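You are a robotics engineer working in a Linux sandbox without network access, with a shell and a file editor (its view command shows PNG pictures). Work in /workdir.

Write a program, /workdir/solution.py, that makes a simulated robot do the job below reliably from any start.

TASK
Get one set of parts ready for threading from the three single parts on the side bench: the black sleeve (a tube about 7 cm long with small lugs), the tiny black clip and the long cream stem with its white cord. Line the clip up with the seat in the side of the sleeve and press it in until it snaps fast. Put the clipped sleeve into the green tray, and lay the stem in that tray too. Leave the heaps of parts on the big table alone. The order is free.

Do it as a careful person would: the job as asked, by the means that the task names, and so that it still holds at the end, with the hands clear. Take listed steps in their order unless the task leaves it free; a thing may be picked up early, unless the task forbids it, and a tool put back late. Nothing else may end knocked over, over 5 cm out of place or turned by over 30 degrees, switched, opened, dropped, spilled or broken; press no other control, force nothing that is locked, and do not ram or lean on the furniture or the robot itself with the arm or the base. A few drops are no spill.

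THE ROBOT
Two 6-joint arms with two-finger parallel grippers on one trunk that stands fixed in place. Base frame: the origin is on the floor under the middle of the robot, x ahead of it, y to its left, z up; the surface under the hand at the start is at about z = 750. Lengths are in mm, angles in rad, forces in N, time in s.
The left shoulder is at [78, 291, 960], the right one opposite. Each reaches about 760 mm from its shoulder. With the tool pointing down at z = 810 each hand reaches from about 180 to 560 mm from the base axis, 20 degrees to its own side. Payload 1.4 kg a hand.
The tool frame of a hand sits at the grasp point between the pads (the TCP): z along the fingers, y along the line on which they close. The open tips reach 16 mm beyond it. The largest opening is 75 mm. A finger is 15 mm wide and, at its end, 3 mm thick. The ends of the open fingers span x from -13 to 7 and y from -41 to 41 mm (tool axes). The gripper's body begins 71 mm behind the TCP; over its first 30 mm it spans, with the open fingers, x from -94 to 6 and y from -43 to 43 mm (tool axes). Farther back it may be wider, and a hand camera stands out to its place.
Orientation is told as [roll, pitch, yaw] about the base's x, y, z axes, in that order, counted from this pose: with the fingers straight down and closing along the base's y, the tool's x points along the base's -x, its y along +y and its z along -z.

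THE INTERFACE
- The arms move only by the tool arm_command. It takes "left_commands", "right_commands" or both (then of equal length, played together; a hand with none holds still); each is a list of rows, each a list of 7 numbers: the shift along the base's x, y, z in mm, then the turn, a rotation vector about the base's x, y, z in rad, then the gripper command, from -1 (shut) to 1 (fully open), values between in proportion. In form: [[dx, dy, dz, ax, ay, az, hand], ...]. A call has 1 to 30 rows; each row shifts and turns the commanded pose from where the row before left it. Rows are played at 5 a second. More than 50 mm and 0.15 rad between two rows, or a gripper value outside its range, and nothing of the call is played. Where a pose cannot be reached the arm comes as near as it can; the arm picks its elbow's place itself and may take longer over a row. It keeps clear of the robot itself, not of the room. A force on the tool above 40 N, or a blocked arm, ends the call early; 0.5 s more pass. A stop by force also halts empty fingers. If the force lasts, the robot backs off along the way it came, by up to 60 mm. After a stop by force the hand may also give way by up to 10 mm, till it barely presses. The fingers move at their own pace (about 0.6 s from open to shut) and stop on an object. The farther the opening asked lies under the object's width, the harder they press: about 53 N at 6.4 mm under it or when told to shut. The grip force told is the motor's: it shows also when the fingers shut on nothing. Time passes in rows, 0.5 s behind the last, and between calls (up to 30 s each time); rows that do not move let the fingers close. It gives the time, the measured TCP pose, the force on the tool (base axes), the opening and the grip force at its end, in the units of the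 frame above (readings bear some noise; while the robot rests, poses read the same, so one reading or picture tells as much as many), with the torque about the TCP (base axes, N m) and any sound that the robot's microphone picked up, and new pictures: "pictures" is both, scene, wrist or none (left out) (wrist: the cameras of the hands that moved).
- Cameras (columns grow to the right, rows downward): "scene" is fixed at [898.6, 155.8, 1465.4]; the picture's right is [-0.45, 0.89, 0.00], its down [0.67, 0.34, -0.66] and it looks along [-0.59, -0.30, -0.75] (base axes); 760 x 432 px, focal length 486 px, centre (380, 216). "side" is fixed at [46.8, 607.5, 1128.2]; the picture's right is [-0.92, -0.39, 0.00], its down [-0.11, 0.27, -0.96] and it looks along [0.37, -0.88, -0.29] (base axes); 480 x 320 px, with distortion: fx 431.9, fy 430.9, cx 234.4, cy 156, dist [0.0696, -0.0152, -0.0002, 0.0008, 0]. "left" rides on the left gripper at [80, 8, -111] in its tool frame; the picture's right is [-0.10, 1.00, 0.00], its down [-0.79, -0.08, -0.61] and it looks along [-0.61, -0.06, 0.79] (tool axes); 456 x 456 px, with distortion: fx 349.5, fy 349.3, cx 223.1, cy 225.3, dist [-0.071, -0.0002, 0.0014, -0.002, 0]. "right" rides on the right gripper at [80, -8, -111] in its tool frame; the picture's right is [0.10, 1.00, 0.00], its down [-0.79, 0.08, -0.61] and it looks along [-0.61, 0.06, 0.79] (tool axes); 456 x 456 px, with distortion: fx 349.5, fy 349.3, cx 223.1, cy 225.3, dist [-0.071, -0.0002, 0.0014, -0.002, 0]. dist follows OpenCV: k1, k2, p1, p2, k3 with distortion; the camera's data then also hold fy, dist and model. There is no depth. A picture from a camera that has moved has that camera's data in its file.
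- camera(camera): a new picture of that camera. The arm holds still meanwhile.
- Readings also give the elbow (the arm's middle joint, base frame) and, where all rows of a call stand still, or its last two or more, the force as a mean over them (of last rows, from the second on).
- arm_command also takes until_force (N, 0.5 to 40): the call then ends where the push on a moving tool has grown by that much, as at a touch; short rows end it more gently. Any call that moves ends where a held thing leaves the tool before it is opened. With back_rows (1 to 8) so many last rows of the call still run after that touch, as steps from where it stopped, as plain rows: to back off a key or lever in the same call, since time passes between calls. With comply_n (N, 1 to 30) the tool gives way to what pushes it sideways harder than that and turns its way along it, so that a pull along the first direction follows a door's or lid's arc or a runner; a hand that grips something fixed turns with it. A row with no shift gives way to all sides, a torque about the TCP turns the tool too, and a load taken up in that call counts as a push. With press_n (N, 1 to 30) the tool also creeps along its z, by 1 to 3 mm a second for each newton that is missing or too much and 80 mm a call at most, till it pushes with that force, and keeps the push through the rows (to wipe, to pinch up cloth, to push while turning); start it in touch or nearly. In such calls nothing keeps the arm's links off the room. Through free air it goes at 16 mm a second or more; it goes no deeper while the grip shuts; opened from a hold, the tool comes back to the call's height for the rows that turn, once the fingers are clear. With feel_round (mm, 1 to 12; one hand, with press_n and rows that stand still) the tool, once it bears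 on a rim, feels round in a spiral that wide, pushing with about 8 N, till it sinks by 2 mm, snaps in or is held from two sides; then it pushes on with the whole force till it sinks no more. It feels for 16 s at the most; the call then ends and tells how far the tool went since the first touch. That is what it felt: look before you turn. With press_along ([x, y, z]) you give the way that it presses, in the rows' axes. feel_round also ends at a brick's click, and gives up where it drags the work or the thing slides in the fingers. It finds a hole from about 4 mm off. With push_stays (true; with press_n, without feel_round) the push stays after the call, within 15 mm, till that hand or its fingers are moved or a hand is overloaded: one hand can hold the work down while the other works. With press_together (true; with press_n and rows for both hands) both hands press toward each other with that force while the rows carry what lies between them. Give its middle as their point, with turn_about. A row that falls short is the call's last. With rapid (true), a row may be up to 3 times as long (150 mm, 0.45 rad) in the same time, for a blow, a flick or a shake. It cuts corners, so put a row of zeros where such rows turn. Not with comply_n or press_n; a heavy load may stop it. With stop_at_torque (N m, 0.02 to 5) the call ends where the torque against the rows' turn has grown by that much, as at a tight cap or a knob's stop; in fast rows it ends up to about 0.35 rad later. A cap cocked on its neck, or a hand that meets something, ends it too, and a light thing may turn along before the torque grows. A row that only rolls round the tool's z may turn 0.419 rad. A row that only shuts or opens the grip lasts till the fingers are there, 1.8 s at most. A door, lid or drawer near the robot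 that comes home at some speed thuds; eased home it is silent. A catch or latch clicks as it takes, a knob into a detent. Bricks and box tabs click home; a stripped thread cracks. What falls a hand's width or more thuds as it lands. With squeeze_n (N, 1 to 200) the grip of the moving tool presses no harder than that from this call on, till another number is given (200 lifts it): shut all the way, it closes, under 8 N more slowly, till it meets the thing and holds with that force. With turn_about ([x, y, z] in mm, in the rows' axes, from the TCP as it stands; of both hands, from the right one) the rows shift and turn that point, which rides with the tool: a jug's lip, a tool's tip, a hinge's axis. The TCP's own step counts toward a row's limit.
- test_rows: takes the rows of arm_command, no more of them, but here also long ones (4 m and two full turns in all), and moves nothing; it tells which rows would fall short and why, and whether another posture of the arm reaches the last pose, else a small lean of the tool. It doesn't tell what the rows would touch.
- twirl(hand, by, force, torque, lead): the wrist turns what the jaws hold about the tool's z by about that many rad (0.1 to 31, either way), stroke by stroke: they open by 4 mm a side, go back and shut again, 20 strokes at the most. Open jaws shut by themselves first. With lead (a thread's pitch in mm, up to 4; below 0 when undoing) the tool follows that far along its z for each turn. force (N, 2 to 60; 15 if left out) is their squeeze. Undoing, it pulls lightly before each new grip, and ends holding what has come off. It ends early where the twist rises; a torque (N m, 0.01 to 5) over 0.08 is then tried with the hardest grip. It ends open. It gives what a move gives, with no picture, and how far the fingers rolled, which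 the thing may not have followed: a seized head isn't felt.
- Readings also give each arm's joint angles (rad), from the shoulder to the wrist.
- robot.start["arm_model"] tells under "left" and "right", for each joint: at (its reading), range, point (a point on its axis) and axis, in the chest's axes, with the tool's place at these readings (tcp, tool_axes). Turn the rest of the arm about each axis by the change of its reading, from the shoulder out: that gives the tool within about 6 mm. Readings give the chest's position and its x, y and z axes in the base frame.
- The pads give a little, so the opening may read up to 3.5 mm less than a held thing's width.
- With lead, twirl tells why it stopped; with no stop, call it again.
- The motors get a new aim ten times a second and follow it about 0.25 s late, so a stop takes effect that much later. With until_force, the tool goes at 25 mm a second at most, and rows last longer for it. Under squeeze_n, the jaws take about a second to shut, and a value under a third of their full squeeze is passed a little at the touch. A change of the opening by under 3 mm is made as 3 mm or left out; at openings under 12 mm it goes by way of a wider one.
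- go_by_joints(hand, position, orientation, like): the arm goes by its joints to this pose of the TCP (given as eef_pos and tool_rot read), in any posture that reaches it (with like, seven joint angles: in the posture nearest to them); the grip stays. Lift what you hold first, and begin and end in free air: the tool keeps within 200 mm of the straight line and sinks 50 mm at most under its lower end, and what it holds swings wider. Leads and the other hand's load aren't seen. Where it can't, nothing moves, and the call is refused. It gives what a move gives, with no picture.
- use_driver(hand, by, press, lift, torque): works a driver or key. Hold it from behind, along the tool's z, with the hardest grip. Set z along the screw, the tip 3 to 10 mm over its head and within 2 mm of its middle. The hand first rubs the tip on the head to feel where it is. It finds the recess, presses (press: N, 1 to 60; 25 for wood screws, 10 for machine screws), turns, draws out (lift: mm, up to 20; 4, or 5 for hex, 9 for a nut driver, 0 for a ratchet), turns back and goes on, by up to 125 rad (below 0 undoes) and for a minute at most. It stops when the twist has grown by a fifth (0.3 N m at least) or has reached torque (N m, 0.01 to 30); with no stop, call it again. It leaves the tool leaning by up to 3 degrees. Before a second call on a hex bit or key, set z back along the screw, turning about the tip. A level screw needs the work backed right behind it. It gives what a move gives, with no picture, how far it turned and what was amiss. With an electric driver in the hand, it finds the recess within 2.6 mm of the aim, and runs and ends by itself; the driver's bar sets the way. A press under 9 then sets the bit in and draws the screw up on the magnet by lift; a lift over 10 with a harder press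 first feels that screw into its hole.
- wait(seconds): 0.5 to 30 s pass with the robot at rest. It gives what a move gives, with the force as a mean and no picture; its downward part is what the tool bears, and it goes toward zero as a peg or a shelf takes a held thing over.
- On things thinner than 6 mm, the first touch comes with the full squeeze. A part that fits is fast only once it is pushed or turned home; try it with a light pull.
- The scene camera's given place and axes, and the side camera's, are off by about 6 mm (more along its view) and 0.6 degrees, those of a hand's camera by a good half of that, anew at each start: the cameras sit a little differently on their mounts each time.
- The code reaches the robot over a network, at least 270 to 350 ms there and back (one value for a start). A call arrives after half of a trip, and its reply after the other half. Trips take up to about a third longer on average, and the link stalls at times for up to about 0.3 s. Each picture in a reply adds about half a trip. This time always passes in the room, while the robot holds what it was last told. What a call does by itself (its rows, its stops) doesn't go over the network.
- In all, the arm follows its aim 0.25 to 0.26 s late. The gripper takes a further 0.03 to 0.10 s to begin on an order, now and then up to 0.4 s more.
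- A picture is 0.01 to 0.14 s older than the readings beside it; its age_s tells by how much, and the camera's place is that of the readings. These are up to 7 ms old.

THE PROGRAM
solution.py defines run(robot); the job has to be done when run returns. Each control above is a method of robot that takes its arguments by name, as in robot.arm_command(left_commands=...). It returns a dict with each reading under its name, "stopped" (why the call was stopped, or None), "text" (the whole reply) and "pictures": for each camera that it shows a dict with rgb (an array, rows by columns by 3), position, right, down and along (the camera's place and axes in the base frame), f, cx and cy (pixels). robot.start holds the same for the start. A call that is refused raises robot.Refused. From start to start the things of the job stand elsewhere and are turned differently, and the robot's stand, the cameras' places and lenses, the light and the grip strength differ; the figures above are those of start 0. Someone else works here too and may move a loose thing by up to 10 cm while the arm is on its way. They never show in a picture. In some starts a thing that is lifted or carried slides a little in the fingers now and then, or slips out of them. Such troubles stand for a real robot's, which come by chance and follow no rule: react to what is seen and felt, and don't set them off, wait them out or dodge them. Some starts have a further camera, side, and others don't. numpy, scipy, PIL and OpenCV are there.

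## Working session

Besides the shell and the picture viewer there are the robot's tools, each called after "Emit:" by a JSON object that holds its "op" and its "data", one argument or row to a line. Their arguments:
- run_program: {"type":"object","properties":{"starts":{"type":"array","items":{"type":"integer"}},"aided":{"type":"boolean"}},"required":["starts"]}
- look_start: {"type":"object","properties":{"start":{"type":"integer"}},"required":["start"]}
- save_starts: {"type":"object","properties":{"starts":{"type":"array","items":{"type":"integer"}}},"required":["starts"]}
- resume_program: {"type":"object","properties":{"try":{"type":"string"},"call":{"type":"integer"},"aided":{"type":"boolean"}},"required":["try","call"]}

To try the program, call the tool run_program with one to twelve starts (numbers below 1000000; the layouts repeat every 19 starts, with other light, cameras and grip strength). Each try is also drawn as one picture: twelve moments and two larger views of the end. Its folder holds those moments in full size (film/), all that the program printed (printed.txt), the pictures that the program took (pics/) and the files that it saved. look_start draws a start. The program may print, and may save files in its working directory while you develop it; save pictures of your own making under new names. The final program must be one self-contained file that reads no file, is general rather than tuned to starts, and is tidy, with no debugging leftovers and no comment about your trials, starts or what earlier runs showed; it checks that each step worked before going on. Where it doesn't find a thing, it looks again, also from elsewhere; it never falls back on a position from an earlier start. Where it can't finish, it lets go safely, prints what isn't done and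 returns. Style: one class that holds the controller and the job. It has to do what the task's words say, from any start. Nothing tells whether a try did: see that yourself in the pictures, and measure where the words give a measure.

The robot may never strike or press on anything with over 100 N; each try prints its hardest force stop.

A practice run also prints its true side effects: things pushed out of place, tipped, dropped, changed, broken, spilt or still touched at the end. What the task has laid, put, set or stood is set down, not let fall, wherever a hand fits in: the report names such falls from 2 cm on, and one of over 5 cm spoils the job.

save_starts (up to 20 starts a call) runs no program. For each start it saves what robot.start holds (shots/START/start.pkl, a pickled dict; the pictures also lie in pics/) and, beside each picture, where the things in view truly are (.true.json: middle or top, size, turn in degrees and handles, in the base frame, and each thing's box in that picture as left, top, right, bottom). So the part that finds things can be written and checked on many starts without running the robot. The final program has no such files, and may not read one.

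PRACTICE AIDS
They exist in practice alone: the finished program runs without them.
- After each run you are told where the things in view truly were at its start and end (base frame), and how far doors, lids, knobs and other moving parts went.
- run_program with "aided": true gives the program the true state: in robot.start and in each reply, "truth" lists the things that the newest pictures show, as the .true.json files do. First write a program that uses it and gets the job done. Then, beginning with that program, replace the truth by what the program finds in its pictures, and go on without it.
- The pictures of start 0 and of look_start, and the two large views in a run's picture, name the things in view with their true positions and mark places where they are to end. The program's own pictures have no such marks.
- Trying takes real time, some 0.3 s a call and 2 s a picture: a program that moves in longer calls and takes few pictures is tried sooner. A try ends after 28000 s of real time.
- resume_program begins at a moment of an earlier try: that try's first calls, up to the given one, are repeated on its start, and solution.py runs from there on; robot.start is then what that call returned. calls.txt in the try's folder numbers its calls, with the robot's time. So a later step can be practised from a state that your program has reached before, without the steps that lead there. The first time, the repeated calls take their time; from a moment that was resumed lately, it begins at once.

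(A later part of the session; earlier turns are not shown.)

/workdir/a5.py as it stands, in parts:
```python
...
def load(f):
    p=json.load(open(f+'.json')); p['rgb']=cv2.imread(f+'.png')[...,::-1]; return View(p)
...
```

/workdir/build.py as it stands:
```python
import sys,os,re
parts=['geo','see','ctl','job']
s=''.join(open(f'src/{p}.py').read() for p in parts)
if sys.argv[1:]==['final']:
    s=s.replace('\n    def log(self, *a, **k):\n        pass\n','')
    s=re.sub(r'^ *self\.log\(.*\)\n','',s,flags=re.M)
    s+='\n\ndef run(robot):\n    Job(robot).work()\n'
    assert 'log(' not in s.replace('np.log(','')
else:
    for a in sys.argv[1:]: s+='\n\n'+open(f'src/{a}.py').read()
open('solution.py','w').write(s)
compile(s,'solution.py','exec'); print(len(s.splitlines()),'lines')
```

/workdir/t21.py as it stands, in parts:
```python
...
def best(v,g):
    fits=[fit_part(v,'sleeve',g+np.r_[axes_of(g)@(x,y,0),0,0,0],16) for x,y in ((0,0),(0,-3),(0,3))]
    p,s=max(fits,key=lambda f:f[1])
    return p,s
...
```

```bash
cd /workdir && cut -c1-170 runs/064_start172/more.txt | grep -v "seat\|track\|push\|pick" | head -40; python3 build.py dev x6
```

```text
[1] l search tray 0 [ 516.2 -170.1  749.     0.     0.     1.6]
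[1] l left the clip is not fast in the sleeve the sleeve is not in the tray
[19] r search sleeve 0 [259.4  88.5 758.4   0.    0.    3.1]
[25] l hand [[-0.06 -0.34 -2.17] [ 0.02 -0.31 -0.07] [ 0.49 -0.83 -0.92]] [ 2.02 -0.05 -3.45] [ 0.12 -0.05  0.12] 0.94
[27] l recognise sleeve [262.1  77.3 759. ] [ -0.6   0.  359.3] 1.77
[27] l sleeve plan [-26.4   0.   -6.   -0.2   0. ] [300.    0.  758.4   0.    0.    0. ]
[31] l recognise sleeve [262.3  79.1 759.4] [  0.1   0.  359.8] 1.77
[36] l clasp sleeve 18.4 [237.7  78.8 753.4]
[51] l search tray 0 [ 515.9 -169.9  749.6    0.     0.     1.6]
[51] l left the clip is not fast in the sleeve the sleeve is not in the tray
[52] l search clip 0 [273.7  77.9 752.5   0.    0.    2.9]
[53] l search sleeve 0 [296.6   8.7 758.4   0.    0.   -3.1]
[56] l recognise sleeve [300.8  -2.8 759.4] [  0.2   0.  360. ] 1.93
[58] l recognise clip [276.4  68.6 752.5] [  0.    0.  193.3] 1.62
[62] l recognise clip [279.9  67.8 752.5] [  0.    0.  177.8] 2.28
[69] l table 751.39
[80] l clasp clip 6.4 [276.8  65.2 753.2]
[82] l in hand -5.70 5.40 1.90 6.4 | true [-22.8  68.4  19. ] dy175 t2,0 S302,1
[85] l recognise sleeve [300.3  -2.7 759.2] [ -1.5   0.  360.2] 1.66
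[86] l in hand -5.70 5.40 1.90 6.4 | true [11.4 20.8 33. ] dy181 t2,0 S302,1
[101] l after open | true [ 2.  -0.9 10. ] dy183 t0,0 S303,0
  [114] heard: snap
[116] l after press | true [2.  0.1 9. ] dy182 t0,0 S303,-1
[119] l search tray 0 [ 515.8 -169.9  749.9    0.     0.     1.6]
[119] l left the sleeve is not in the tray
[120] l search sleeve 0 [297.6   6.9 758.4   0.    0.    3.1]
[126] r hand [[-1.01 -0.9   0.53] [-0.64 -0.37  0.02] [-0.37 -0.97  2.48]] [ 1.04 -2.08 -0.31] [-0.48 -0.23  0.65] 0.91
[128] r recognise sleeve [308.5  -5.4 759.1] [ -0.1   0.  358.4] 1.93
[128] r sleeve plan [-26.4   0.   -6.    0.    0. ] [ 535.1 -143.4  760.9    0.2    0.     5.5]
[133] r recognise sleeve [308.4  -6.2 758.7] [ -0.6   0.  358.3] 1.94
[138] r clasp sleeve 18.4 [282.8  -3.5 749. ]
[144] r walls [1.5 0.1 0.  0.  0.  0. ]
[154] r stowed sleeve True
[157] r search tray 0 [ 513.9 -171.6  749.8    0.     0.     1.6]
[157] r left
1529 lines
```

View /workdir/runs/064_start172/film.png

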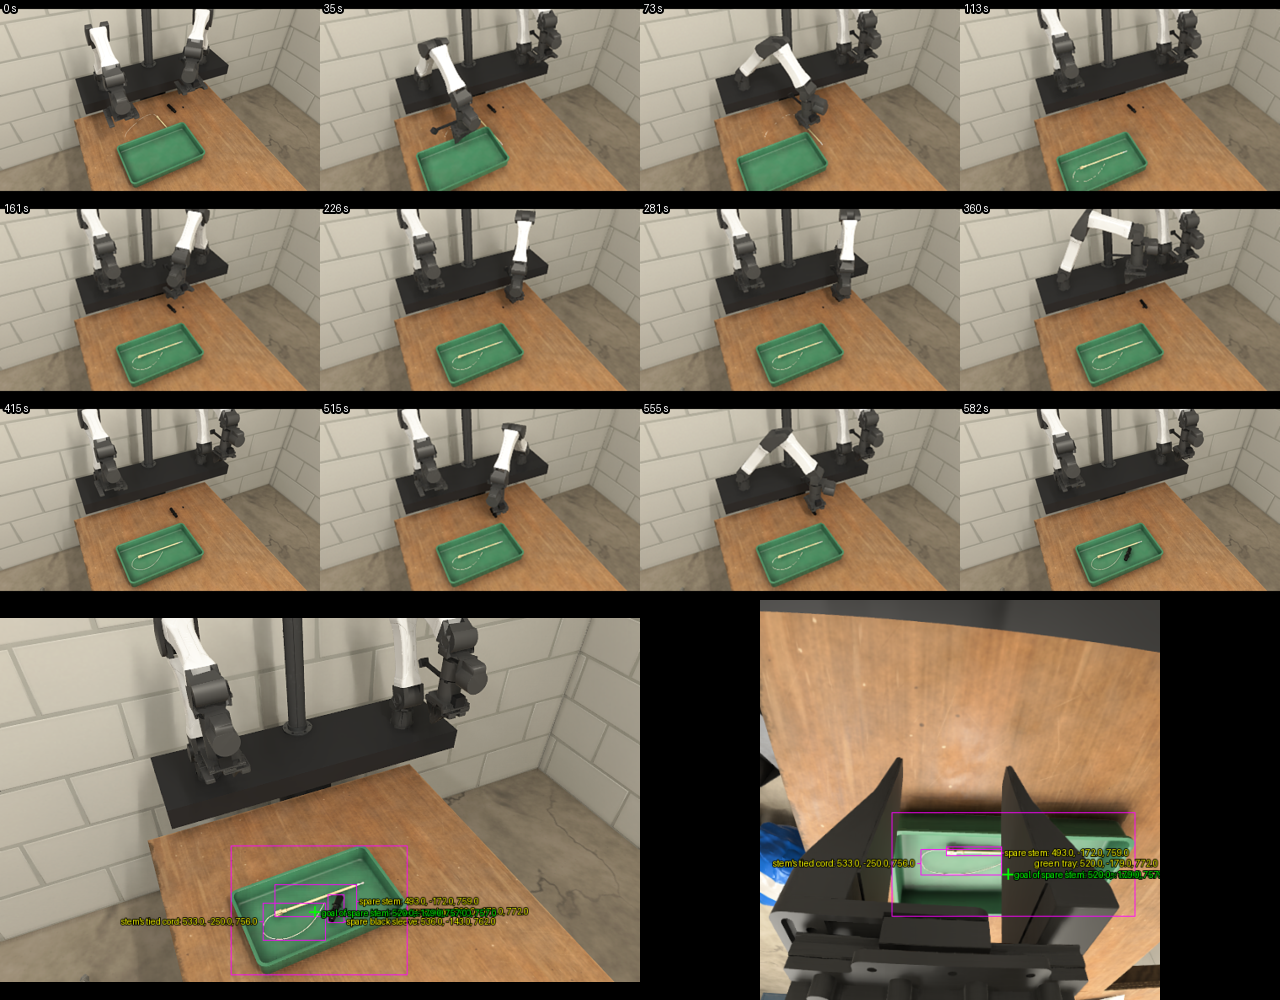

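Emit:
{"op": "run_program", "data": {
  "starts": [172,191,210,196,200,193,182,183,187,188,197,199],
  "aided": true
}}

```text
start 172: the program ran to its end; ended at 408 s after 256 calls; force stops 0; side effects: none; picture: runs/065_start172/film.png
truly, at the start (base frame, mm): spare black sleeve middle [269.0, 5.0, 758.0], turned 11.0 degrees; green tray middle [525.0, -173.0, 776.0], turned 2.0 degrees; spare stem middle [389.0, -74.0, 754.0], turned 10.0 degrees; loose clip middle [280.0, 70.0, 752.0], turned 180.0 degrees; stem's tied cord middle [289.0, -191.0, 752.0]
truly, at the end (base frame, mm): spare black sleeve middle [563.0, -140.0, 762.0], turned 93.0 degrees; green tray middle [522.0, -176.0, 772.0], turned 2.0 degrees; spare stem middle [494.0, -165.0, 759.0], turned 91.0 degrees; stem's tied cord middle [537.0, -251.0, 756.0]; white tip middle [492.0, -51.0, 757.0], turned to -1.2 degrees (shut 0.0, open 90.0); loose clip middle [563.0, -138.0, 771.0], turned -87.0 degrees
truly, parts that move: white tip turns from 0 (shut) to 90 (open) degrees: -1.2 at the start, -82.4 to -1.2 on the way, -1.2 at the end
  [184] heard: snap
Done.

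start 191: the program ran to its end; ended at 435 s after 287 calls; force stops 0; side effects: none; picture: runs/065_start191/film.png
truly, at the start (base frame, mm): spare black sleeve middle [269.0, 5.0, 758.0], turned 11.0 degrees; green tray middle [525.0, -173.0, 776.0], turned 2.0 degrees; spare stem middle [389.0, -74.0, 754.0], turned 10.0 degrees; stem's tied cord middle [289.0, -191.0, 752.0]; loose clip middle [280.0, 70.0, 752.0], turned 180.0 degrees
truly, at the end (base frame, mm): spare black sleeve middle [555.0, -162.0, 762.0], turned 91.0 degrees; green tray middle [520.0, -177.0, 772.0], turned 1.0 degrees; spare stem middle [499.0, -182.0, 759.0], turned 89.0 degrees; stem's tied cord middle [515.0, -255.0, 758.0]; loose clip middle [555.0, -160.0, 771.0], turned -89.0 degrees
truly, parts that move: white tip turns from 0 (shut) to 90 (open) degrees: -1.2 at the start, -83 to -1.2 on the way, -1.2 at the end
  [195] heard: snap
  [205] right hand out of reach, approached as far as the arm can: row 2 (row 2: the arm would meet the other arm; short by 20.0 mm and 0.0 rad)
Setback: the right arm fell short.
   at [205]
  [207] right hand out of reach, approached as far as the arm can: row 1 (row 1: the arm would meet the other arm; short by 13.0 mm and 0.0 rad)
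Done.

start 210: the program ran to its end; ended at 710 s after 482 calls; force stops 0; side effects: none; picture: runs/065_start210/film.png
truly, at the start (base frame, mm): spare black sleeve middle [269.0, 5.0, 758.0], turned 11.0 degrees; green tray middle [525.0, -173.0, 776.0], turned 2.0 degrees; spare stem middle [389.0, -74.0, 754.0], turned 10.0 degrees; loose clip middle [280.0, 70.0, 752.0], turned 180.0 degrees; stem's tied cord middle [289.0, -191.0, 752.0]
truly, at the end (base frame, mm): spare black sleeve middle [301.0, 151.0, 758.0], turned -7.0 degrees; green tray middle [558.0, -133.0, 772.0], turned -2.0 degrees; spare stem middle [527.0, -117.0, 759.0], turned 85.0 degrees; loose clip middle [317.0, 184.0, 754.0], turned 122.0 degrees; stem's tied cord middle [563.0, -206.0, 756.0]
truly, parts that move: white tip turns from 0 (shut) to 90 (open) degrees: -1.2 at the start, -83.6 to -1.2 on the way, -1.2 at the end
  [5] MOVED tray [525.0, -173.0, 776.0] [558.0, -133.0, 776.0]
Setback: the tray has been moved.
   at [13]
  [190] MOVED clip [308.0, 158.0, 771.0] [312.0, 192.0, 754.0]
Setback: the sleeve has gone from its place.
   at [226]
Setback: the fingers missed the clip.
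   at [273]
Setback: the fingers missed the clip.
   at [316]
Setback: the fingers missed the clip.
   at [354]
Setback: the fingers missed the clip.
   at [392]
Setback: the fingers missed the clip.
   at [430]
Setback: the fingers missed the clip.
   at [469]
Not done: the clip is not fast in the sleeve; the sleeve is not in the tray.

start 196: the program ran to its end; ended at 317 s after 201 calls; force stops 0; side effects: none; picture: runs/065_start196/film.png
truly, at the start (base frame, mm): spare black sleeve middle [256.0, -53.0, 758.0], turned 83.0 degrees; green tray middle [520.0, -176.0, 776.0], turned 3.0 degrees; spare stem middle [383.0, -77.0, 754.0], turned 7.0 degrees; loose clip middle [280.0, 70.0, 752.0], turned 180.0 degrees; stem's tied cord middle [246.0, -161.0, 760.0]
truly, at the end (base frame, mm): spare black sleeve middle [532.0, -115.0, 762.0], turned 94.0 degrees; green tray middle [513.0, -178.0, 772.0], turned 3.0 degrees; spare stem middle [486.0, -164.0, 758.0], turned 93.0 degrees; stem's tied cord middle [547.0, -262.0, 755.0]; white tip middle [471.0, -53.0, 757.0], turned to 38.2 degrees (shut 0.0, open 90.0); loose clip middle [532.0, -113.0, 771.0], turned 92.0 degrees
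truly, parts that move: white tip turns from 0 (shut) to 90 (open) degrees: 0.6 at the start, 0.3 to 38.2 on the way, 38.2 at the end
  [157] heard: snap
Done.

start 200: the program ran to its end; ended at 332 s after 217 calls; force stops 0; side effects: none; picture: runs/065_start200/film.png
truly, at the start (base frame, mm): spare black sleeve middle [265.0, -5.0, 758.0], turned 52.0 degrees; green tray middle [525.0, -173.0, 776.0], turned 2.0 degrees; spare stem middle [389.0, -74.0, 754.0], turned 10.0 degrees; loose clip middle [280.0, 70.0, 752.0], turned 180.0 degrees; stem's tied cord middle [289.0, -191.0, 752.0]
truly, at the end (base frame, mm): spare black sleeve middle [546.0, -145.0, 762.0], turned 93.0 degrees; green tray middle [523.0, -191.0, 772.0], turned 3.0 degrees; spare stem middle [500.0, -188.0, 759.0], turned 91.0 degrees; stem's tied cord middle [560.0, -251.0, 756.0]; loose clip middle [546.0, -143.0, 771.0], turned -86.0 degrees; white tip middle [497.0, -74.0, 757.0], turned to -1.2 degrees (shut 0.0, open 90.0)
truly, parts that move: white tip turns from 0 (shut) to 90 (open) degrees: -1.2 at the start, -89.3 to -1.2 on the way, -1.2 at the end
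  [22] stopped in row 5 (right hand): the held thing left the tool; the commanded pose is now the measured one
Setback: stopped in row 5 (right hand): the held thing left the tool; the commanded pose is now the measured one.
   at [22]
  [176] heard: snap
Done.

start 193: the program ran to its end; ended at 293 s after 187 calls; force stops 0; side effects: none; picture: runs/065_start193/film.png
truly, at the start (base frame, mm): spare black sleeve middle [334.0, 154.0, 758.0], turned 30.0 degrees; green tray middle [525.0, -123.0, 776.0], turned 2.0 degrees; spare stem middle [389.0, -24.0, 754.0], turned 10.0 degrees; loose clip middle [280.0, 120.0, 752.0], turned 180.0 degrees; stem's tied cord middle [289.0, -141.0, 752.0]
truly, at the end (base frame, mm): spare black sleeve middle [539.0, -152.0, 762.0], turned 96.0 degrees; green tray middle [514.0, -221.0, 772.0], turned 1.0 degrees; spare stem middle [481.0, -217.0, 759.0], turned 89.0 degrees; stem's tied cord middle [525.0, -304.0, 756.0]; white tip middle [483.0, -102.0, 757.0], turned to -1.2 degrees (shut 0.0, open 90.0); loose clip middle [539.0, -150.0, 771.0], turned -84.0 degrees
truly, parts that move: white tip turns from 0 (shut) to 90 (open) degrees: -1.2 at the start, -82.2 to -1.2 on the way, -1.2 at the end
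  [5] MOVED tray [525.0, -123.0, 776.0] [513.0, -177.0, 776.0]
  [6] MOVED tray [513.0, -177.0, 776.0] [507.0, -200.0, 772.0]
Setback: the tray has been moved.
   at [14]
  [146] heard: snap
Done.

start 182: the program ran to its end; ended at 370 s after 235 calls; force stops 0; side effects: none; picture: runs/065_start182/film.png
truly, at the start (base frame, mm): spare black sleeve middle [382.0, -16.0, 758.0], turned 28.0 degrees; green tray middle [623.0, 125.0, 776.0], turned 92.0 degrees; spare stem middle [524.0, -11.0, 754.0], turned 100.0 degrees; loose clip middle [380.0, -120.0, 752.0], turned -90.0 degrees; stem's tied cord middle [641.0, -111.0, 752.0]
truly, at the end (base frame, mm): spare black sleeve middle [560.0, 117.0, 762.0], turned 3.0 degrees; green tray middle [624.0, 138.0, 772.0], turned 92.0 degrees; spare stem middle [621.0, 171.0, 759.0], turned -180.0 degrees; white tip middle [507.0, 170.0, 757.0], turned to -1.2 degrees (shut 0.0, open 90.0); loose clip middle [562.0, 117.0, 771.0], turned -179.0 degrees
truly, parts that move: white tip turns from 0 (shut) to 90 (open) degrees: -1.2 at the start, -73.8 to -1.2 on the way, -1.2 at the end
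  [34] MOVED tray [561.0, 246.0, 772.0] [597.0, 289.0, 772.0]
  [35] MOVED tray [597.0, 289.0, 772.0] [617.0, 312.0, 772.0]
Setback: the tray has been moved.
   at [51]
  [190] heard: snap
Done.

start 183: the program ran to its end; ended at 341 s after 218 calls; force stops 0; side effects: none; picture: runs/065_start183/film.png
truly, at the start (base frame, mm): spare black sleeve middle [420.0, 150.0, 758.0], turned 7.0 degrees; green tray middle [575.0, -73.0, 776.0], turned 2.0 degrees; spare stem middle [439.0, 26.0, 754.0], turned 10.0 degrees; stem's tied cord middle [339.0, -91.0, 752.0]; loose clip middle [330.0, 170.0, 752.0], turned 180.0 degrees
truly, at the end (base frame, mm): spare black sleeve middle [624.0, -92.0, 762.0], turned -89.0 degrees; green tray middle [575.0, -138.0, 772.0], turned 1.0 degrees; spare stem middle [556.0, -138.0, 759.0], turned 91.0 degrees; stem's tied cord middle [604.0, -216.0, 755.0]
truly, parts that move: white tip turns from 0 (shut) to 90 (open) degrees: -0.9 at the start, -87.8 to -0.8 on the way, -1.2 at the end
  [5] MOVED tray [575.0, -73.0, 776.0] [576.0, -85.0, 776.0]
  [6] MOVED tray [576.0, -85.0, 776.0] [579.0, -134.0, 776.0]
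Setback: the tray has been moved.
   at [14]
  [74] MOVED stem [533.0, -176.0, 772.0] [535.0, -176.0, 759.0]
  [180] heard: snap
Done.

start 187: the program ran to its end; ended at 321 s after 201 calls; force stops 0; side effects: none; picture: runs/065_start187/film.png
truly, at the start (base frame, mm): spare black sleeve middle [365.0, 0.0, 758.0], turned -71.0 degrees; green tray middle [623.0, 126.0, 776.0], turned 92.0 degrees; spare stem middle [524.0, -11.0, 754.0], turned 100.0 degrees; loose clip middle [380.0, -120.0, 752.0], turned -90.0 degrees; stem's tied cord middle [641.0, -110.0, 752.0]
truly, at the end (base frame, mm): spare black sleeve middle [547.0, 103.0, 762.0], turned 4.0 degrees; green tray middle [615.0, 126.0, 772.0], turned 94.0 degrees; spare stem middle [591.0, 154.0, 759.0], turned -176.0 degrees; white tip middle [477.0, 146.0, 757.0], turned to -1.2 degrees (shut 0.0, open 90.0); loose clip middle [549.0, 103.0, 771.0], turned 5.0 degrees
truly, parts that move: white tip turns from 0 (shut) to 90 (open) degrees: -1.2 at the start, -72.9 to -1.2 on the way, -1.2 at the end
  [162] heard: snap
Done.

start 188: the program ran to its end; ended at 300 s after 195 calls; force stops 0; side effects: none; picture: runs/065_start188/film.png
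truly, at the start (base frame, mm): spare black sleeve middle [316.0, -96.0, 758.0], turned 17.0 degrees; green tray middle [623.0, 126.0, 776.0], turned 92.0 degrees; spare stem middle [524.0, -11.0, 754.0], turned 100.0 degrees; loose clip middle [380.0, -120.0, 752.0], turned -90.0 degrees; stem's tied cord middle [641.0, -110.0, 752.0]
truly, at the end (base frame, mm): spare black sleeve middle [547.0, 105.0, 762.0], turned 2.0 degrees; green tray middle [622.0, 131.0, 772.0], turned 92.0 degrees; spare stem middle [621.0, 159.0, 759.0], turned -177.0 degrees; white tip middle [506.0, 154.0, 757.0], turned to -1.2 degrees (shut 0.0, open 90.0); loose clip middle [549.0, 105.0, 771.0], turned -176.0 degrees
truly, parts that move: white tip turns from 0 (shut) to 90 (open) degrees: -1.2 at the start, -68.5 to -1.2 on the way, -1.2 at the end
  [150] heard: snap
Done.

start 197: the program ran to its end; ended at 323 s after 198 calls; force stops 0; side effects: none; picture: runs/065_start197/film.png
truly, at the start (base frame, mm): spare black sleeve middle [367.0, -20.0, 758.0], turned -142.0 degrees; green tray middle [623.0, 125.0, 776.0], turned 92.0 degrees; spare stem middle [524.0, -11.0, 754.0], turned 100.0 degrees; loose clip middle [380.0, -120.0, 752.0], turned -90.0 degrees; stem's tied cord middle [641.0, -111.0, 752.0]
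truly, at the end (base frame, mm): spare black sleeve middle [552.0, 111.0, 762.0], turned 2.0 degrees; green tray middle [620.0, 133.0, 772.0], turned 92.0 degrees; spare stem middle [621.0, 165.0, 759.0], turned -178.0 degrees; white tip middle [507.0, 162.0, 757.0], turned to -1.2 degrees (shut 0.0, open 90.0); loose clip middle [554.0, 111.0, 771.0], turned 3.0 degrees
truly, parts that move: white tip turns from 0 (shut) to 90 (open) degrees: -1.2 at the start, -73.9 to -0.6 on the way, -1.2 at the end
  [156] heard: snap
Done.

start 199: the program ran to its end; ended at 333 s after 203 calls; force stops 0; side effects: none; picture: runs/065_start199/film.png
truly, at the start (base frame, mm): spare black sleeve middle [288.0, -89.0, 758.0], turned -64.0 degrees; green tray middle [575.0, -223.0, 776.0], turned 2.0 degrees; spare stem middle [439.0, -124.0, 754.0], turned 10.0 degrees; loose clip middle [330.0, 20.0, 752.0], turned 180.0 degrees; stem's tied cord middle [339.0, -241.0, 752.0]
truly, at the end (base frame, mm): spare black sleeve middle [598.0, -305.0, 762.0], turned -90.0 degrees; green tray middle [573.0, -226.0, 772.0], turned 1.0 degrees; spare stem middle [539.0, -230.0, 759.0], turned -88.0 degrees; white tip middle [543.0, -345.0, 757.0], turned to -1.2 degrees (shut 0.0, open 90.0); loose clip middle [598.0, -307.0, 771.0], turned -88.0 degrees; stem's tied cord middle [575.0, -137.0, 756.0]
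truly, parts that move: white tip turns from 0 (shut) to 90 (open) degrees: -1.2 at the start, -88.6 to -1.2 on the way, -1.2 at the end
  [165] heard: snap
Done.
```

```bash
cd /workdir && cut -c1-190 runs/065_start210/more.txt | grep -v "track" | sed -n 20,110p
```

```text
[78] r stowed stem True
[81] r search tray 0 [ 532.9 -262.8  749.2    0.     0.     1.6]
[81] r left the tray is not back in its place the clip is not fast in the sleeve the sleeve is not in the tray
[89] r hand [[ 0.4   0.49 -0.47] [ 0.82 -1.84 -3.8 ] [ 0.63 -0.24 -3.12]] [ 2.18 -2.3  -1.3 ] [0.06 0.02 0.03] 0.93
[92] r tray [ 0.  98.5 24.   0.   0. ] [ 8.2 -0.1  0.   0.   0.  -0. ] [ 20.7 140.3   0.    0.    0.   -0. ]
[97] r clasp tray 2.8 [ 444.2 -258.7  773.2]
[104] r search tray 0 [ 552.1 -123.4  751.6    0.     0.     1.5]
[104] r left the clip is not fast in the sleeve the sleeve is not in the tray
[105] r search clip 0 [275.4  80.7 752.5   0.    0.    2.7]
[106] r search sleeve 0 [264.4  16.  758.4   0.    0.   -3. ]
[112] l hand [[ 1.59 -1.73 -2.56] [ 1.18 -2.07 -2.02] [ 1.28 -1.66 -3.83]] [ 2.25 -0.3  -2.8 ] [ 0.97 -1.38 -3.46] 0.92
[114] l recognise clip [276.8  67.  752.5] [  0.   0. 180.] 1.49
[116] l recognise sleeve [267.   -0.2 762.3] [-0.7  0.  10.1] 1.74
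[116] l sleeve plan [-26.4   0.   -6.   -0.2   0. ] [300.  160.  758.4   0.    0.    0. ]
[120] l recognise sleeve [266.7   0.8 764.1] [-1.   0.  10.5] 1.58
[125] l clasp sleeve 18.4 [240.5  -5.2 758.6]
[140] l search tray 0 [ 552.2 -123.4  750.1    0.     0.     1.5]
[140] l left the clip is not fast in the sleeve the sleeve is not in the tray
[141] l search clip 0 [275.9  80.7 752.5   0.    0.    2.9]
[142] l search sleeve 0 [300.5 170.3 758.4   0.    0.    3.1]
[145] l recognise sleeve [304.8 155.8 760.8] [ -0.6   0.  359.7] 1.31
[147] l recognise clip [275.   67.9 752.5] [  0.    0.  171.3] 1.56
[150] l recognise clip [277.9  67.2 752.5] [  0.    0.  177.5] 1.84
[157] l table 754.85
[160] l pick [-5.3  3.6 -0.2] [0.  0.1 6.5]
[163] l pick [-2.   1.1 -0.5] [-0.   0.1  0.8]
[166] l pick [-2.  -0.9  0.8] [-0.1 -0.1 -0.8]
[169] l pick [ 0.1 -0.4  0. ] [-0.   0.1 -0.3]
[171] l clasp clip 6.3 [273.5  66.3 756.6]
[173] l in hand -6.30 4.40 1.71 6.3 | true [-26. -89.  18.] dy178 t1,42 S306,159
[175] l recognise sleeve [303.7 156.3 761.9] [ -0.3   0.  359.8] 1.12
[176] l in hand -6.50 4.40 1.71 6.3 | true [15. 18. 33.] dy180 t1,42 S306,159
[179] l seat False [ 2.2  0.3 16. ] 15.98 [ 1.2  1.3 -0.8] 2.50 1.00 | true [ 5.  0. 24.] dy180 t2,42 S306,159
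[182] l seat False [ 0.6 -0.4  5.3] 5.30 [ 0.2  0.1 -0.5] 1.60 1.00 | true [ 4. -1. 14.] dy180 t1,42 S306,159
[185] l seat True [1.3 0.2 0.4] 2.42 [ 0.1 -0.1 -0.7] 5.10 1.00 | true [ 3.  0. 11.] dy180 t1,42 S306,159
[188] l seat True [ 0.2 -0.   0.4] 2.03 [ 0.2  0.1 -0.9] 5.00 1.00 | true [ 2. -1. 11.] dy180 t1,42 S306,159
  [190] MOVED clip [308.0, 158.0, 771.0] [312.0, 192.0, 754.0]
[191] l after open | true [ 6. 33. -5.] dy171 t90,42 S306,159
[195] l seat False [ 5.6 -2.3 17.3] 17.26 [ 0.8  0.9 -0.1] 1.30 1.00 | true [ 6. 33. -5.] dy171 t90,42 S306,159
[198] l seat False [-0.3  1.6  4.2] 4.19 [ 0.4 -0.2 -2.9] 2.30 1.00 | true [ 6. 33. -5.] dy171 t90,42 S306,159
[201] l seat False [ 0.9 -0.6  5.2] 5.19 [ 0.5 -0.2  2.1] 1.10 1.00 | true [ 6. 33. -5.] dy171 t90,42 S306,159
[204] l seat True [-1.2 -0.   0.4] -1.71 [0.6 0.1 0.2] 1.80 1.00 | true [ 6. 33. -5.] dy171 t90,42 S306,159
[205] l push 6 [ 0.2 -0.1 -1. ] [0.3 0.6 6.9]
[206] l push 9 [ 0.3  0.1 -1.4] [ 0.  -0.1 10. ]
[207] l push 12 [ 0.4  0.1 -1.7] [-1.5  0.5 12.7]
[208] l push 15 [ 0.4  0.4 -2.1] [-2.3  1.1 16.1]
[209] l push 18 [ 0.5  0.6 -2.3] [-1.3  1.5 17.9]
[210] l push 21 [ 0.6  0.7 -2.6] [-0.5  0.7 21.4]
[211] l push 24 [ 0.8  1.  -2.8] [-0.5  1.6 24.7]
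[212] l push 27 [ 0.4  0.6 -3.1] [ 0.4  0.9 26.8]
[214] l after press | true [ 6. 33. -5.] dy171 t90,42 S306,159
[217] l seat False [ 6.1 -2.8 17.8] 17.83 [0.9 0.8 0.9] 1.90 1.00 | true [ 6. 33. -5.] dy171 t90,42 S306,159
[220] l seat False [-1.1 -0.9  5.6] 5.65 [0.1 0.5 0.5] 1.70 1.00 | true [ 6. 33. -5.] dy171 t90,42 S306,159
[223] l seat True [-1.8  1.4  0.4] -2.07 [ 0.1  0.8 -1.4] 1.80 1.00 | true [ 6. 33. -5.] dy171 t90,42 S306,159
[226] SETBACK the sleeve has gone from its place
[231] l search tray 0 [ 552.2 -123.4  750.     0.     0.     1.5]
[231] l left the clip is not fast in the sleeve the sleeve is not in the tray
[232] l search clip 0 [306.1 202.9 752.5   0.    0.    2.8]
[233] l search sleeve 0 [301.4 177.2 758.4   0.    0.    3.1]
[236] l recognise sleeve [304.1 162.5 759.6] [  0.3   0.  359.7] 1.78
[238] l recognise clip [310.6 190.6 752.5] [  0.    0.  152.2] 1.55
[241] l recognise clip [309.4 190.4 752.5] [  0.    0.  169.5] 1.50
[246] l recognise clip [311.3 190.9 752.5] [  0.    0.  168.2] 1.65
[253] l table 753.34
[256] l pick [-3.7  5.1  0.3] [ 0.1  0.2 -2. ]
[259] l pick [-0.7  1.9  1.4] [ 0.2  0.6 -2.2]
[262] l pick [0.3 1.7 1.1] [-0.1  0.6 -0.2]
[265] l pick [ 1.3  1.  -1.8] [-0.5  0.1 -1.3]
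[268] l pick [-1.5 -4.5 -1. ] [-0.1  0.6 -1.1]
[271] l pick [-0.1 -1.9  0.2] [0.2 0.4 1.4]
[273] l clasp clip 3.9 [308.7 187.9 755.4]
[273] SETBACK the fingers missed the clip
[286] l search tray 0 [ 552.1 -123.4  749.8    0.     0.     1.5]
[286] l left the clip is not fast in the sleeve the sleeve is not in the tray
[287] l search clip 0 [307.9 201.4 752.5   0.    0.    2.9]
[288] l search sleeve 0 [300.  168.7 758.4   0.    0.    3. ]
[292] l recognise sleeve [302.4 154.5 760.1] [  0.6   0.  354.6] 1.93
[294] l recognise clip [312.4 188.9 752.5] [  0.    0.  151.8] 1.70
[297] l recognise clip [310.9 188.2 752.5] [  0.    0.  170.8] 1.54
[301] l recognise clip [313.1 189.5 752.5] [  0.    0.  171.1] 1.66
[308] l table 753.65
[311] l pick [-4.1  4.9 -0.7] [0.1 0.4 1. ]
[314] l pick [-0.3  1.7 -0.4] [ 0.1  0.4 -2.1]
[316] l clasp clip 3.9 [310.6 186.4 755.4]
[316] SETBACK the fingers missed the clip
[329] l search tray 0 [ 552.1 -123.4  750.2    0.     0.     1.5]
[329] l left the clip is not fast in the sleeve the sleeve is not in the tray
[330] l search clip 0 [307.8 200.3 752.5   0.    0.    2.8]
[331] l search sleeve 0 [300.3 168.7 758.4   0.    0.    3. ]
[334] l recognise sleeve [302.2 154.4 760. ] [  0.    0.  354.5] 1.87
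[336] l recognise clip [312.8 187.4 752.5] [  0.   0. 152.] 1.49
```

```bash
cd /workdir && cut -c1-190 runs/065_start191/more.txt | grep -v "track" | awk -F'[][]' '$2>186 && $2<240'; cat q2.py | head -30
```

```text
[189] l seat False [ 0.  -0.5  6.2] 6.22 [ 0.4  0.1 -0.3] 2.00 1.00 | true [ 2.  0. 10.] dy180 t0,0 S303,163
[192] l seat True [-0.3  0.2  0.4] 0.23 [ 0.4  0.1 -0.1] 4.60 1.00 | true [ 2.  0. 10.] dy180 t1,0 S303,163
[193] l push 6 [ 0.  -0.1 -0.8] [-0.8  0.6  9.7]
[194] l push 9 [ 0.   0.1 -1.2] [ 0.   0.6 12.2]
  [195] heard: snap
[195] l push 12 [ 0.3  0.6 -2.3] [-1.8  1.4 15.1]
[197] l after press | true [2. 0. 9.] dy180 t0,0 S303,163
[200] l search tray 0 [ 512.6 -187.7  749.9    0.     0.     1.6]
[200] l left the sleeve is not in the tray
[201] l search sleeve 0 [295.6 151.3 758.4   0.    0.    3.1]
  [205] right hand out of reach, approached as far as the arm can: row 2 (row 2: the arm would meet the other arm; short by 20.0 mm and 0.0 rad)
[205] SETBACK the right arm fell short
  [207] right hand out of reach, approached as far as the arm can: row 1 (row 1: the arm would meet the other arm; short by 13.0 mm and 0.0 rad)
[209] r search tray 0 [ 512.7 -187.8  750.2    0.     0.     1.6]
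[209] r left the sleeve is not in the tray
[221] r search sleeve 4 [304.4 152.6 758.4   0.    0.   -3.1]
[224] l recognise sleeve [301.9 160.3 756.5] [ -0.3   0.  358.4] 2.01
[224] l sleeve plan [-26.4   0.   -6.    0.    0. ] [300.    0.  758.4   0.    0.    4.7]
[228] l recognise sleeve [302.1 159.7 757. ] [  0.6   0.  358.8] 1.86
[233] l clasp sleeve 18.5 [276.9 159.6 749.8]
from lg import *
import sys
run=sys.argv[1]; a,b=int(sys.argv[2]),int(sys.argv[3])
log=pickle.load(open(f'runs/{run}/log.pkl','rb'))
ims=[];L=[]
for n in range(a,b+1):
    if log[n-1][0]=='camera':
        im=cv2.imread(picat(run,n)); ims.append(im); L.append(f'{n} {log[n-1][1]["camera"]}')
mont(ims,'v/a.png',int(sys.argv[4]) if len(sys.argv)>4 else 3,float(sys.argv[5]) if len(sys.argv)>5 else 0.7,L)
```

```bash
cd /workdir && cat q6.py; python3 q6.py 065_start210 119 140 left sleeve | cut -c1-220; for r in runs/0[3-6]*_start*; do i=${r##*start}; if [ $((i%19)) = 1 ] && [ -f $r/more.txt ]; then echo $r $(grep -c "sleeve plan" $r/more.txt) $(grep -c "out of reach" $r/more.txt) $(tail -1 $r/printed.txt | cut -c1-60); fi; done
```

```text
import pickle,sys
run,a,b,arm=sys.argv[1],int(sys.argv[2]),int(sys.argv[3]),sys.argv[4]; names=sys.argv[5:]
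log=pickle.load(open(f'/workdir/runs/{run}/log.pkl','rb'))
for n,(k,kw,o) in enumerate(log[a-1:b],a):
    if k=='camera': print(n,'camera',kw['camera']); continue
    T={t['name'].split()[-1]:t for t in o.get('truth',[])}
    rows=next(v for kk,v in kw.items() if kk.endswith('commands')); s=[round(sum(r[i] for r in rows),1) for i in range(3)]
    print(n,len(rows),s,o.get(arm+'_eef_pos'),o.get(arm+'_finger_gap'),o.get(arm+'_force'),[(x,T[x]['centre'],T[x].get('yaw'),T[x].get('tilt')) for x in names if x in T])
119 2 [-1.0, 0.6, -44.5] [247.5, -5.2, 806.0] 40.0 [0.7, -1.9, 0.2] [('sleeve', [269.0, 5.0, 758.0], 11.0, 0)]
120 camera left
121 3 [-2.7, 3.4, -18.0] [243.0, -2.1, 788.3] 40.0 [0.5, -0.6, 1.1] [('sleeve', [269.0, 5.0, 758.0], 11.0, 0)]
122 3 [1.8, 0.3, -14.3] [244.7, -2.8, 773.6] 40.0 [0.2, 0.7, 1.7] [('sleeve', [269.0, 5.0, 758.0], 11.0, 0)]
123 5 [0.0, 0.0, -17.7] [245.2, -3.3, 769.4] 40.0 [-2.1, 2.9, 9.4] [('sleeve', [269.0, 5.0, 758.0], 11.0, 0)]
124 2 [0.5, -0.5, 13.5] [244.7, -2.9, 770.5] 40.0 [-0.7, 1.2, 1.9] [('sleeve', [269.0, 5.0, 758.0], 11.0, 0)]
125 4 [0.0, 0.0, 0.0] [244.8, -2.7, 770.4] 18.4 [-0.3, 0.5, 2.3] [('sleeve', [270.0, 4.0, 758.0], 12.0, 0)]
126 5 [0.7, -1.8, 30.3] [241.8, 0.0, 788.7] 18.4 [-0.5, -0.2, -3.0] [('sleeve', [267.0, 7.0, 776.0], 12.0, 1)]
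127 2 [0.0, 0.0, 44.2] [243.4, -0.1, 834.1] 18.4 [0.7, -0.4, -2.1] [('sleeve', [268.0, 6.0, 821.0], 12.0, 1)]
128 5 [34.7, 161.5, -6.2] [279.0, 157.6, 831.6] 16.4 [2.2, -1.8, -1.0] [('sleeve', [304.0, 159.0, 825.0], 1.0, 31)]
129 camera scene
130 1 [-0.9, 3.8, -3.7] [278.0, 161.2, 830.1] 16.2 [2.7, -1.2, -1.0] [('sleeve', [303.0, 162.0, 824.0], 0.0, 31)]
131 6 [0.1, 0.2, -43.2] [280.3, 160.6, 789.6] 16.2 [-0.1, -0.6, 2.0] [('sleeve', [306.0, 161.0, 784.0], 0.0, 31)]
132 6 [0.0, 0.0, -22.6] [280.3, 160.4, 768.0] 16.2 [0.6, -0.7, 2.8] [('sleeve', [306.0, 161.0, 763.0], 0.0, 31)]
133 2 [0.0, 0.0, -6.0] [280.9, 160.2, 767.5] 16.2 [-1.1, 0.0, 6.8] [('sleeve', [306.0, 161.0, 763.0], 0.0, 31)]
134 1 [0.6, -0.4, 6.5] [280.1, 160.1, 768.0] 16.2 [-1.1, 0.0, 1.8] [('sleeve', [306.0, 161.0, 763.0], 0.0, 31)]
135 4 [0.0, 0.0, 0.0] [280.9, 155.6, 768.7] 32.0 [-1.1, -0.7, 3.4] [('sleeve', [306.0, 159.0, 759.0], 0.0, 42)]
136 5 [4.6, -9.5, 36.0] [280.9, 154.6, 795.9] 32.2 [-0.9, -0.2, -2.5] [('sleeve', [306.0, 159.0, 759.0], 0.0, 42)]
137 2 [-2.8, 6.8, 31.1] [277.2, 159.5, 827.6] 32.2 [-3.3, 0.2, -1.4] [('sleeve', [306.0, 159.0, 759.0], 0.0, 42)]
138 1 [0.0, 0.0, 19.3] [277.5, 159.8, 847.3] 32.2 [0.4, -0.7, -2.5] [('sleeve', [306.0, 159.0, 759.0], 0.0, 42)]
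139 6 [-65.2, 141.7, 105.2] [216.3, 300.4, 953.4] 32.2 [0.5, -1.2, -1.5] [('sleeve', [306.0, 159.0, 759.0], 0.0, 42)]
140 camera scene
runs/035_start1 3 4 Done.
runs/041_start134 2 0 Done.
runs/043_start115 1 0 Done.
runs/056_start153 1 0 Done.
runs/062_start172 4 0 Not done: the clip is not fast in the sleeve; the sleeve is
runs/064_start172 2 0 Done.
runs/065_start172 3 0 Done.
runs/065_start191 3 2 Done.
runs/065_start210 1 0 Not done: the clip is not fast in the sleeve; the sleeve is
```

```bash
cd /workdir && cat > t43.py <<'EOF'
"""changes of the grip while things are carried"""
import pickle,glob,re,numpy as np,os,collections
cnt=collections.Counter()
for run in sorted(glob.glob('runs/04[1-9]_*')+glob.glob('runs/05[5-7]_*')+glob.glob('runs/06[25]_*')):
    if not os.path.exists(run+'/log.pkl'): continue
    log=pickle.load(open(run+'/log.pkl','rb'))
    for m in re.finditer(r'\[(\d+)\] (\w) clasp (\w+) ([\d.]+)',open(run+'/more.txt').read()):
        n,arm,name,g=int(m[1]),{'l':'left','r':'right'}[m[2]],m[3],float(m[4])
        gaps=[];tilts=[]
        for k,kw,o in log[n:]:
            rows=kw.get(arm+'_commands')
            if rows is None: continue
            if rows[0][6]>-1: break
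            gaps.append(o[arm+'_finger_gap'])
            for t in o.get('truth',[]):
                if t['name'].split()[-1]==name: tilts.append(t.get('tilt',0))
        cnt[name]+=1
        if gaps and (max(abs(np.array(gaps)-g))>0.5 or name=='clip' and max(tilts+[0])>5): print(run[5:],n,name,g,gaps[:12],tilts[:12])
print(cnt)
EOF
python3 t43.py | cut -c1-220
```

```text
041_start101 64 tray 2.6 [2.6, 2.6, 2.6, 0.0] [2, 2, 1, 0]
041_start101 279 sleeve 18.0 [18.0, 18.0, 16.1, 16.1, 16.1, 16.1, 16.1, 16.1, 16.1, 16.1] [7, 7, 30, 30, 30, 32, 31, 31, 32, 31]
042_start105 99 tray 2.7 [3.4, 2.5, 2.5, 2.5, 2.5, 2.5, 2.5] [0, 2, 2, 1, 1, 0, 0]
042_start5 18 tray 2.7 [2.7, 5.8, 2.3, 2.3, 2.3, 2.2, 2.2] [3, 2, 3, 1, 0, 0, 0]
042_start5 88 tray 2.7 [2.7, 2.5, 2.7, 0.0] [2, 1, 0, 0]
043_start118 78 tray 2.6 [2.6, 2.6, 2.6, 0.0] [1, 4, 1, 0]
043_start120 130 clip 6.1 [6.1, 6.1, 6.1, 6.1, 6.1, 6.1, 6.1, 6.1, 6.1, 6.1, 6.1, 6.1] [0, 0, 3, 1, 1, 1, 1, 1, 1, 1, 1, 1]
044_start126 20 tray 2.6 [2.6, 2.6, 2.6, 0.0] [3, 4, 2, 1]
044_start126 137 tray 2.6 [2.6, 2.6, 2.6, 0.0] [2, 2, 1, 0]
044_start129 236 sleeve 18.6 [16.2, 16.2, 16.2, 16.2, 15.9, 15.9, 15.9, 15.9] [34, 34, 32, 32, 32, 32, 32, 32]
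055_start136 92 tray 2.9 [2.9, 2.2, 2.2, 2.2, 2.2, 2.2, 2.2, 2.2, 2.2] [2, 1, 3, 0, 0, 0, 0, 0, 0]
055_start144 18 tray 2.8 [2.8, 2.8, 2.8, 0.0] [2, 3, 2, 2]
055_start144 93 tray 2.8 [2.8, 2.8, 2.8, 0.0] [2, 2, 1, 0]
055_start146 131 clip 6.3 [6.3, 6.3, 6.3, 6.3, 6.3, 6.3, 6.3, 6.3, 6.3, 6.3] [7, 6, 7, 7, 6, 6, 6, 7, 6, 6]
056_start154 89 tray 2.7 [2.7, 2.7, 2.7, 0.0] [3, 2, 1, 0]
057_start160 88 tray 2.6 [2.6, 2.6, 2.6, 2.6, 0.0] [1, 2, 1, 0, 0]
057_start163 80 tray 2.6 [2.6, 2.6, 2.6, 0.0] [2, 2, 1, 0]
062_start174 18 tray 2.8 [2.8, 2.8, 2.8, 0.0] [3, 2, 1, 1]
062_start174 36 tray 2.8 [2.8, 2.8, 0.0, 0.0] [3, 1, 0, 0]
062_start177 21 tray 2.7 [2.7, 2.7, 5.8, 0.0] [3, 2, 1, 1]
065_start182 152 clip 6.5 [6.5, 6.1, 6.1, 6.1, 6.1, 6.1, 6.1, 6.1, 6.1, 6.1, 6.1, 6.1] [13, 13, 11, 13, 13, 12, 12, 13, 13, 13, 13, 12]
065_start200 18 tray 2.7 [2.7, 2.7, 2.7, 0.0] [3, 3, 2, 1]
065_start210 125 sleeve 18.4 [18.4, 18.4, 16.4, 16.2, 16.2, 16.2, 16.2, 16.2] [1, 1, 31, 31, 31, 31, 31, 31]
065_start210 273 clip 3.9 [3.9, 3.9, 3.9, 3.9, 3.9, 3.9, 3.9] [89, 89, 89, 89, 89, 89, 89]
065_start210 316 clip 3.9 [3.9, 3.9, 3.9, 3.9, 3.9, 3.9, 3.9] [89, 89, 89, 89, 89, 89, 89]
065_start210 354 clip 3.9 [3.9, 3.9, 3.9, 3.9, 3.9, 3.9, 3.9] [89, 89, 89, 89, 89, 89, 89]
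065_start210 392 clip 3.9 [3.9, 3.9, 3.9, 3.9, 3.9, 3.9, 3.9] [90, 90, 90, 90, 90, 90, 90]
065_start210 430 clip 3.9 [3.9, 3.9, 3.9, 3.9, 3.9, 3.9, 3.9] [90, 90, 90, 90, 89, 89, 89]
065_start210 469 clip 3.9 [3.9, 3.9, 3.9, 3.9, 3.9, 3.9, 3.9] [89, 89, 90, 89, 89, 89, 89]
Counter({'tray': 228, 'sleeve': 123, 'stem': 114, 'clip': 114})
```

```bash
cd /workdir && cat > t44.py <<'EOF'
import pickle,glob,re,numpy as np,os
out=[]
for run in sorted(glob.glob('runs/04[1-9]_*')+glob.glob('runs/05[5-7]_*')+glob.glob('runs/06[25]_*')):
    if not os.path.exists(run+'/log.pkl'): continue
    log=pickle.load(open(run+'/log.pkl','rb')); best=None
    for n,(k,kw,o) in enumerate(log,1):
        if k!='arm_command' or n<4: continue
        l,r=np.array(o['left_eef_pos']),np.array(o['right_eef_pos']); d=np.linalg.norm((l-r)[:2])
        if 'other arm' in o['text']: print('MEET',run,n,l,r,round(d),o['right_tool_rot'],o['left_tool_rot'])
        if best is None or d<best[0]: best=(round(d),run[5:],n,l,r,o['left_tool_rot'][2],o['right_tool_rot'][2])
    out.append(best)
for b in sorted(out,key=lambda b:b[0])[:14]: print(*b)
EOF
python3 t44.py; python3 q2.py 065_start191 200 210 2 0.8
```

```text
MEET runs/065_start191 205 [213.9 299.7 959.4] [301.7 158.3 860.5] 166 [0.028, 0.014, 3.098] [-0.031, -0.014, 0.047]
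MEET runs/065_start191 207 [214.  299.6 959.5] [300.9 158.  867.5] 166 [0.031, 0.014, 3.1] [-0.031, -0.016, 0.045]
166 065_start191 205 [213.9 299.7 959.4] [301.7 158.3 860.5] 0.047 3.098
184 065_start193 165 [221.9 298.2 956.2] [315.1 139.8 781.7] 0.101 0.573
185 043_start117 206 [212.4 298.9 965.6] [313.7 144.1 770. ] 0.082 0.573
200 041_start17 174 [ 259.3 -104.9  858.9] [ 213.1 -299.8  960.3] 0.267 -0.014
201 044_start129 308 [ 257.4 -104.6  839.1] [ 212.2 -300.3  959.5] -1.525 -0.005
201 044_start131 166 [ 264.  -100.8  856.8] [ 214.  -295.3  958.7] 0.317 -0.005
204 062_start180 95 [ 286.7 -111.   861.3] [ 210.9 -300.2  962.7] -1.095 -0.033
205 055_start147 192 [213.3 291.7 964.8] [322.7 118.7 801.1] 0.0 1.379
206 057_start169 167 [273.  -98.9 854.8] [ 214.3 -296.   956.8] 0.333 -0.024
207 042_start109 197 [217.3 297.7 958. ] [323.5 119.7 839.1] 0.009 1.391
208 065_start188 163 [272.1 -95.9 860.3] [ 216.3 -296.   960.6] 0.264 -0.007
209 057_start166 201 [218.  298.6 952.3] [328.5 121.5 818.3] 0.009 1.38
210 043_start112 204 [279.5 -97.4 843.9] [ 208.  -294.6  960.7] 0.312 -0.021
210 056_start147 188 [211.8 298.3 962.1] [327.8 123.1 819.2] -0.003 1.398
```

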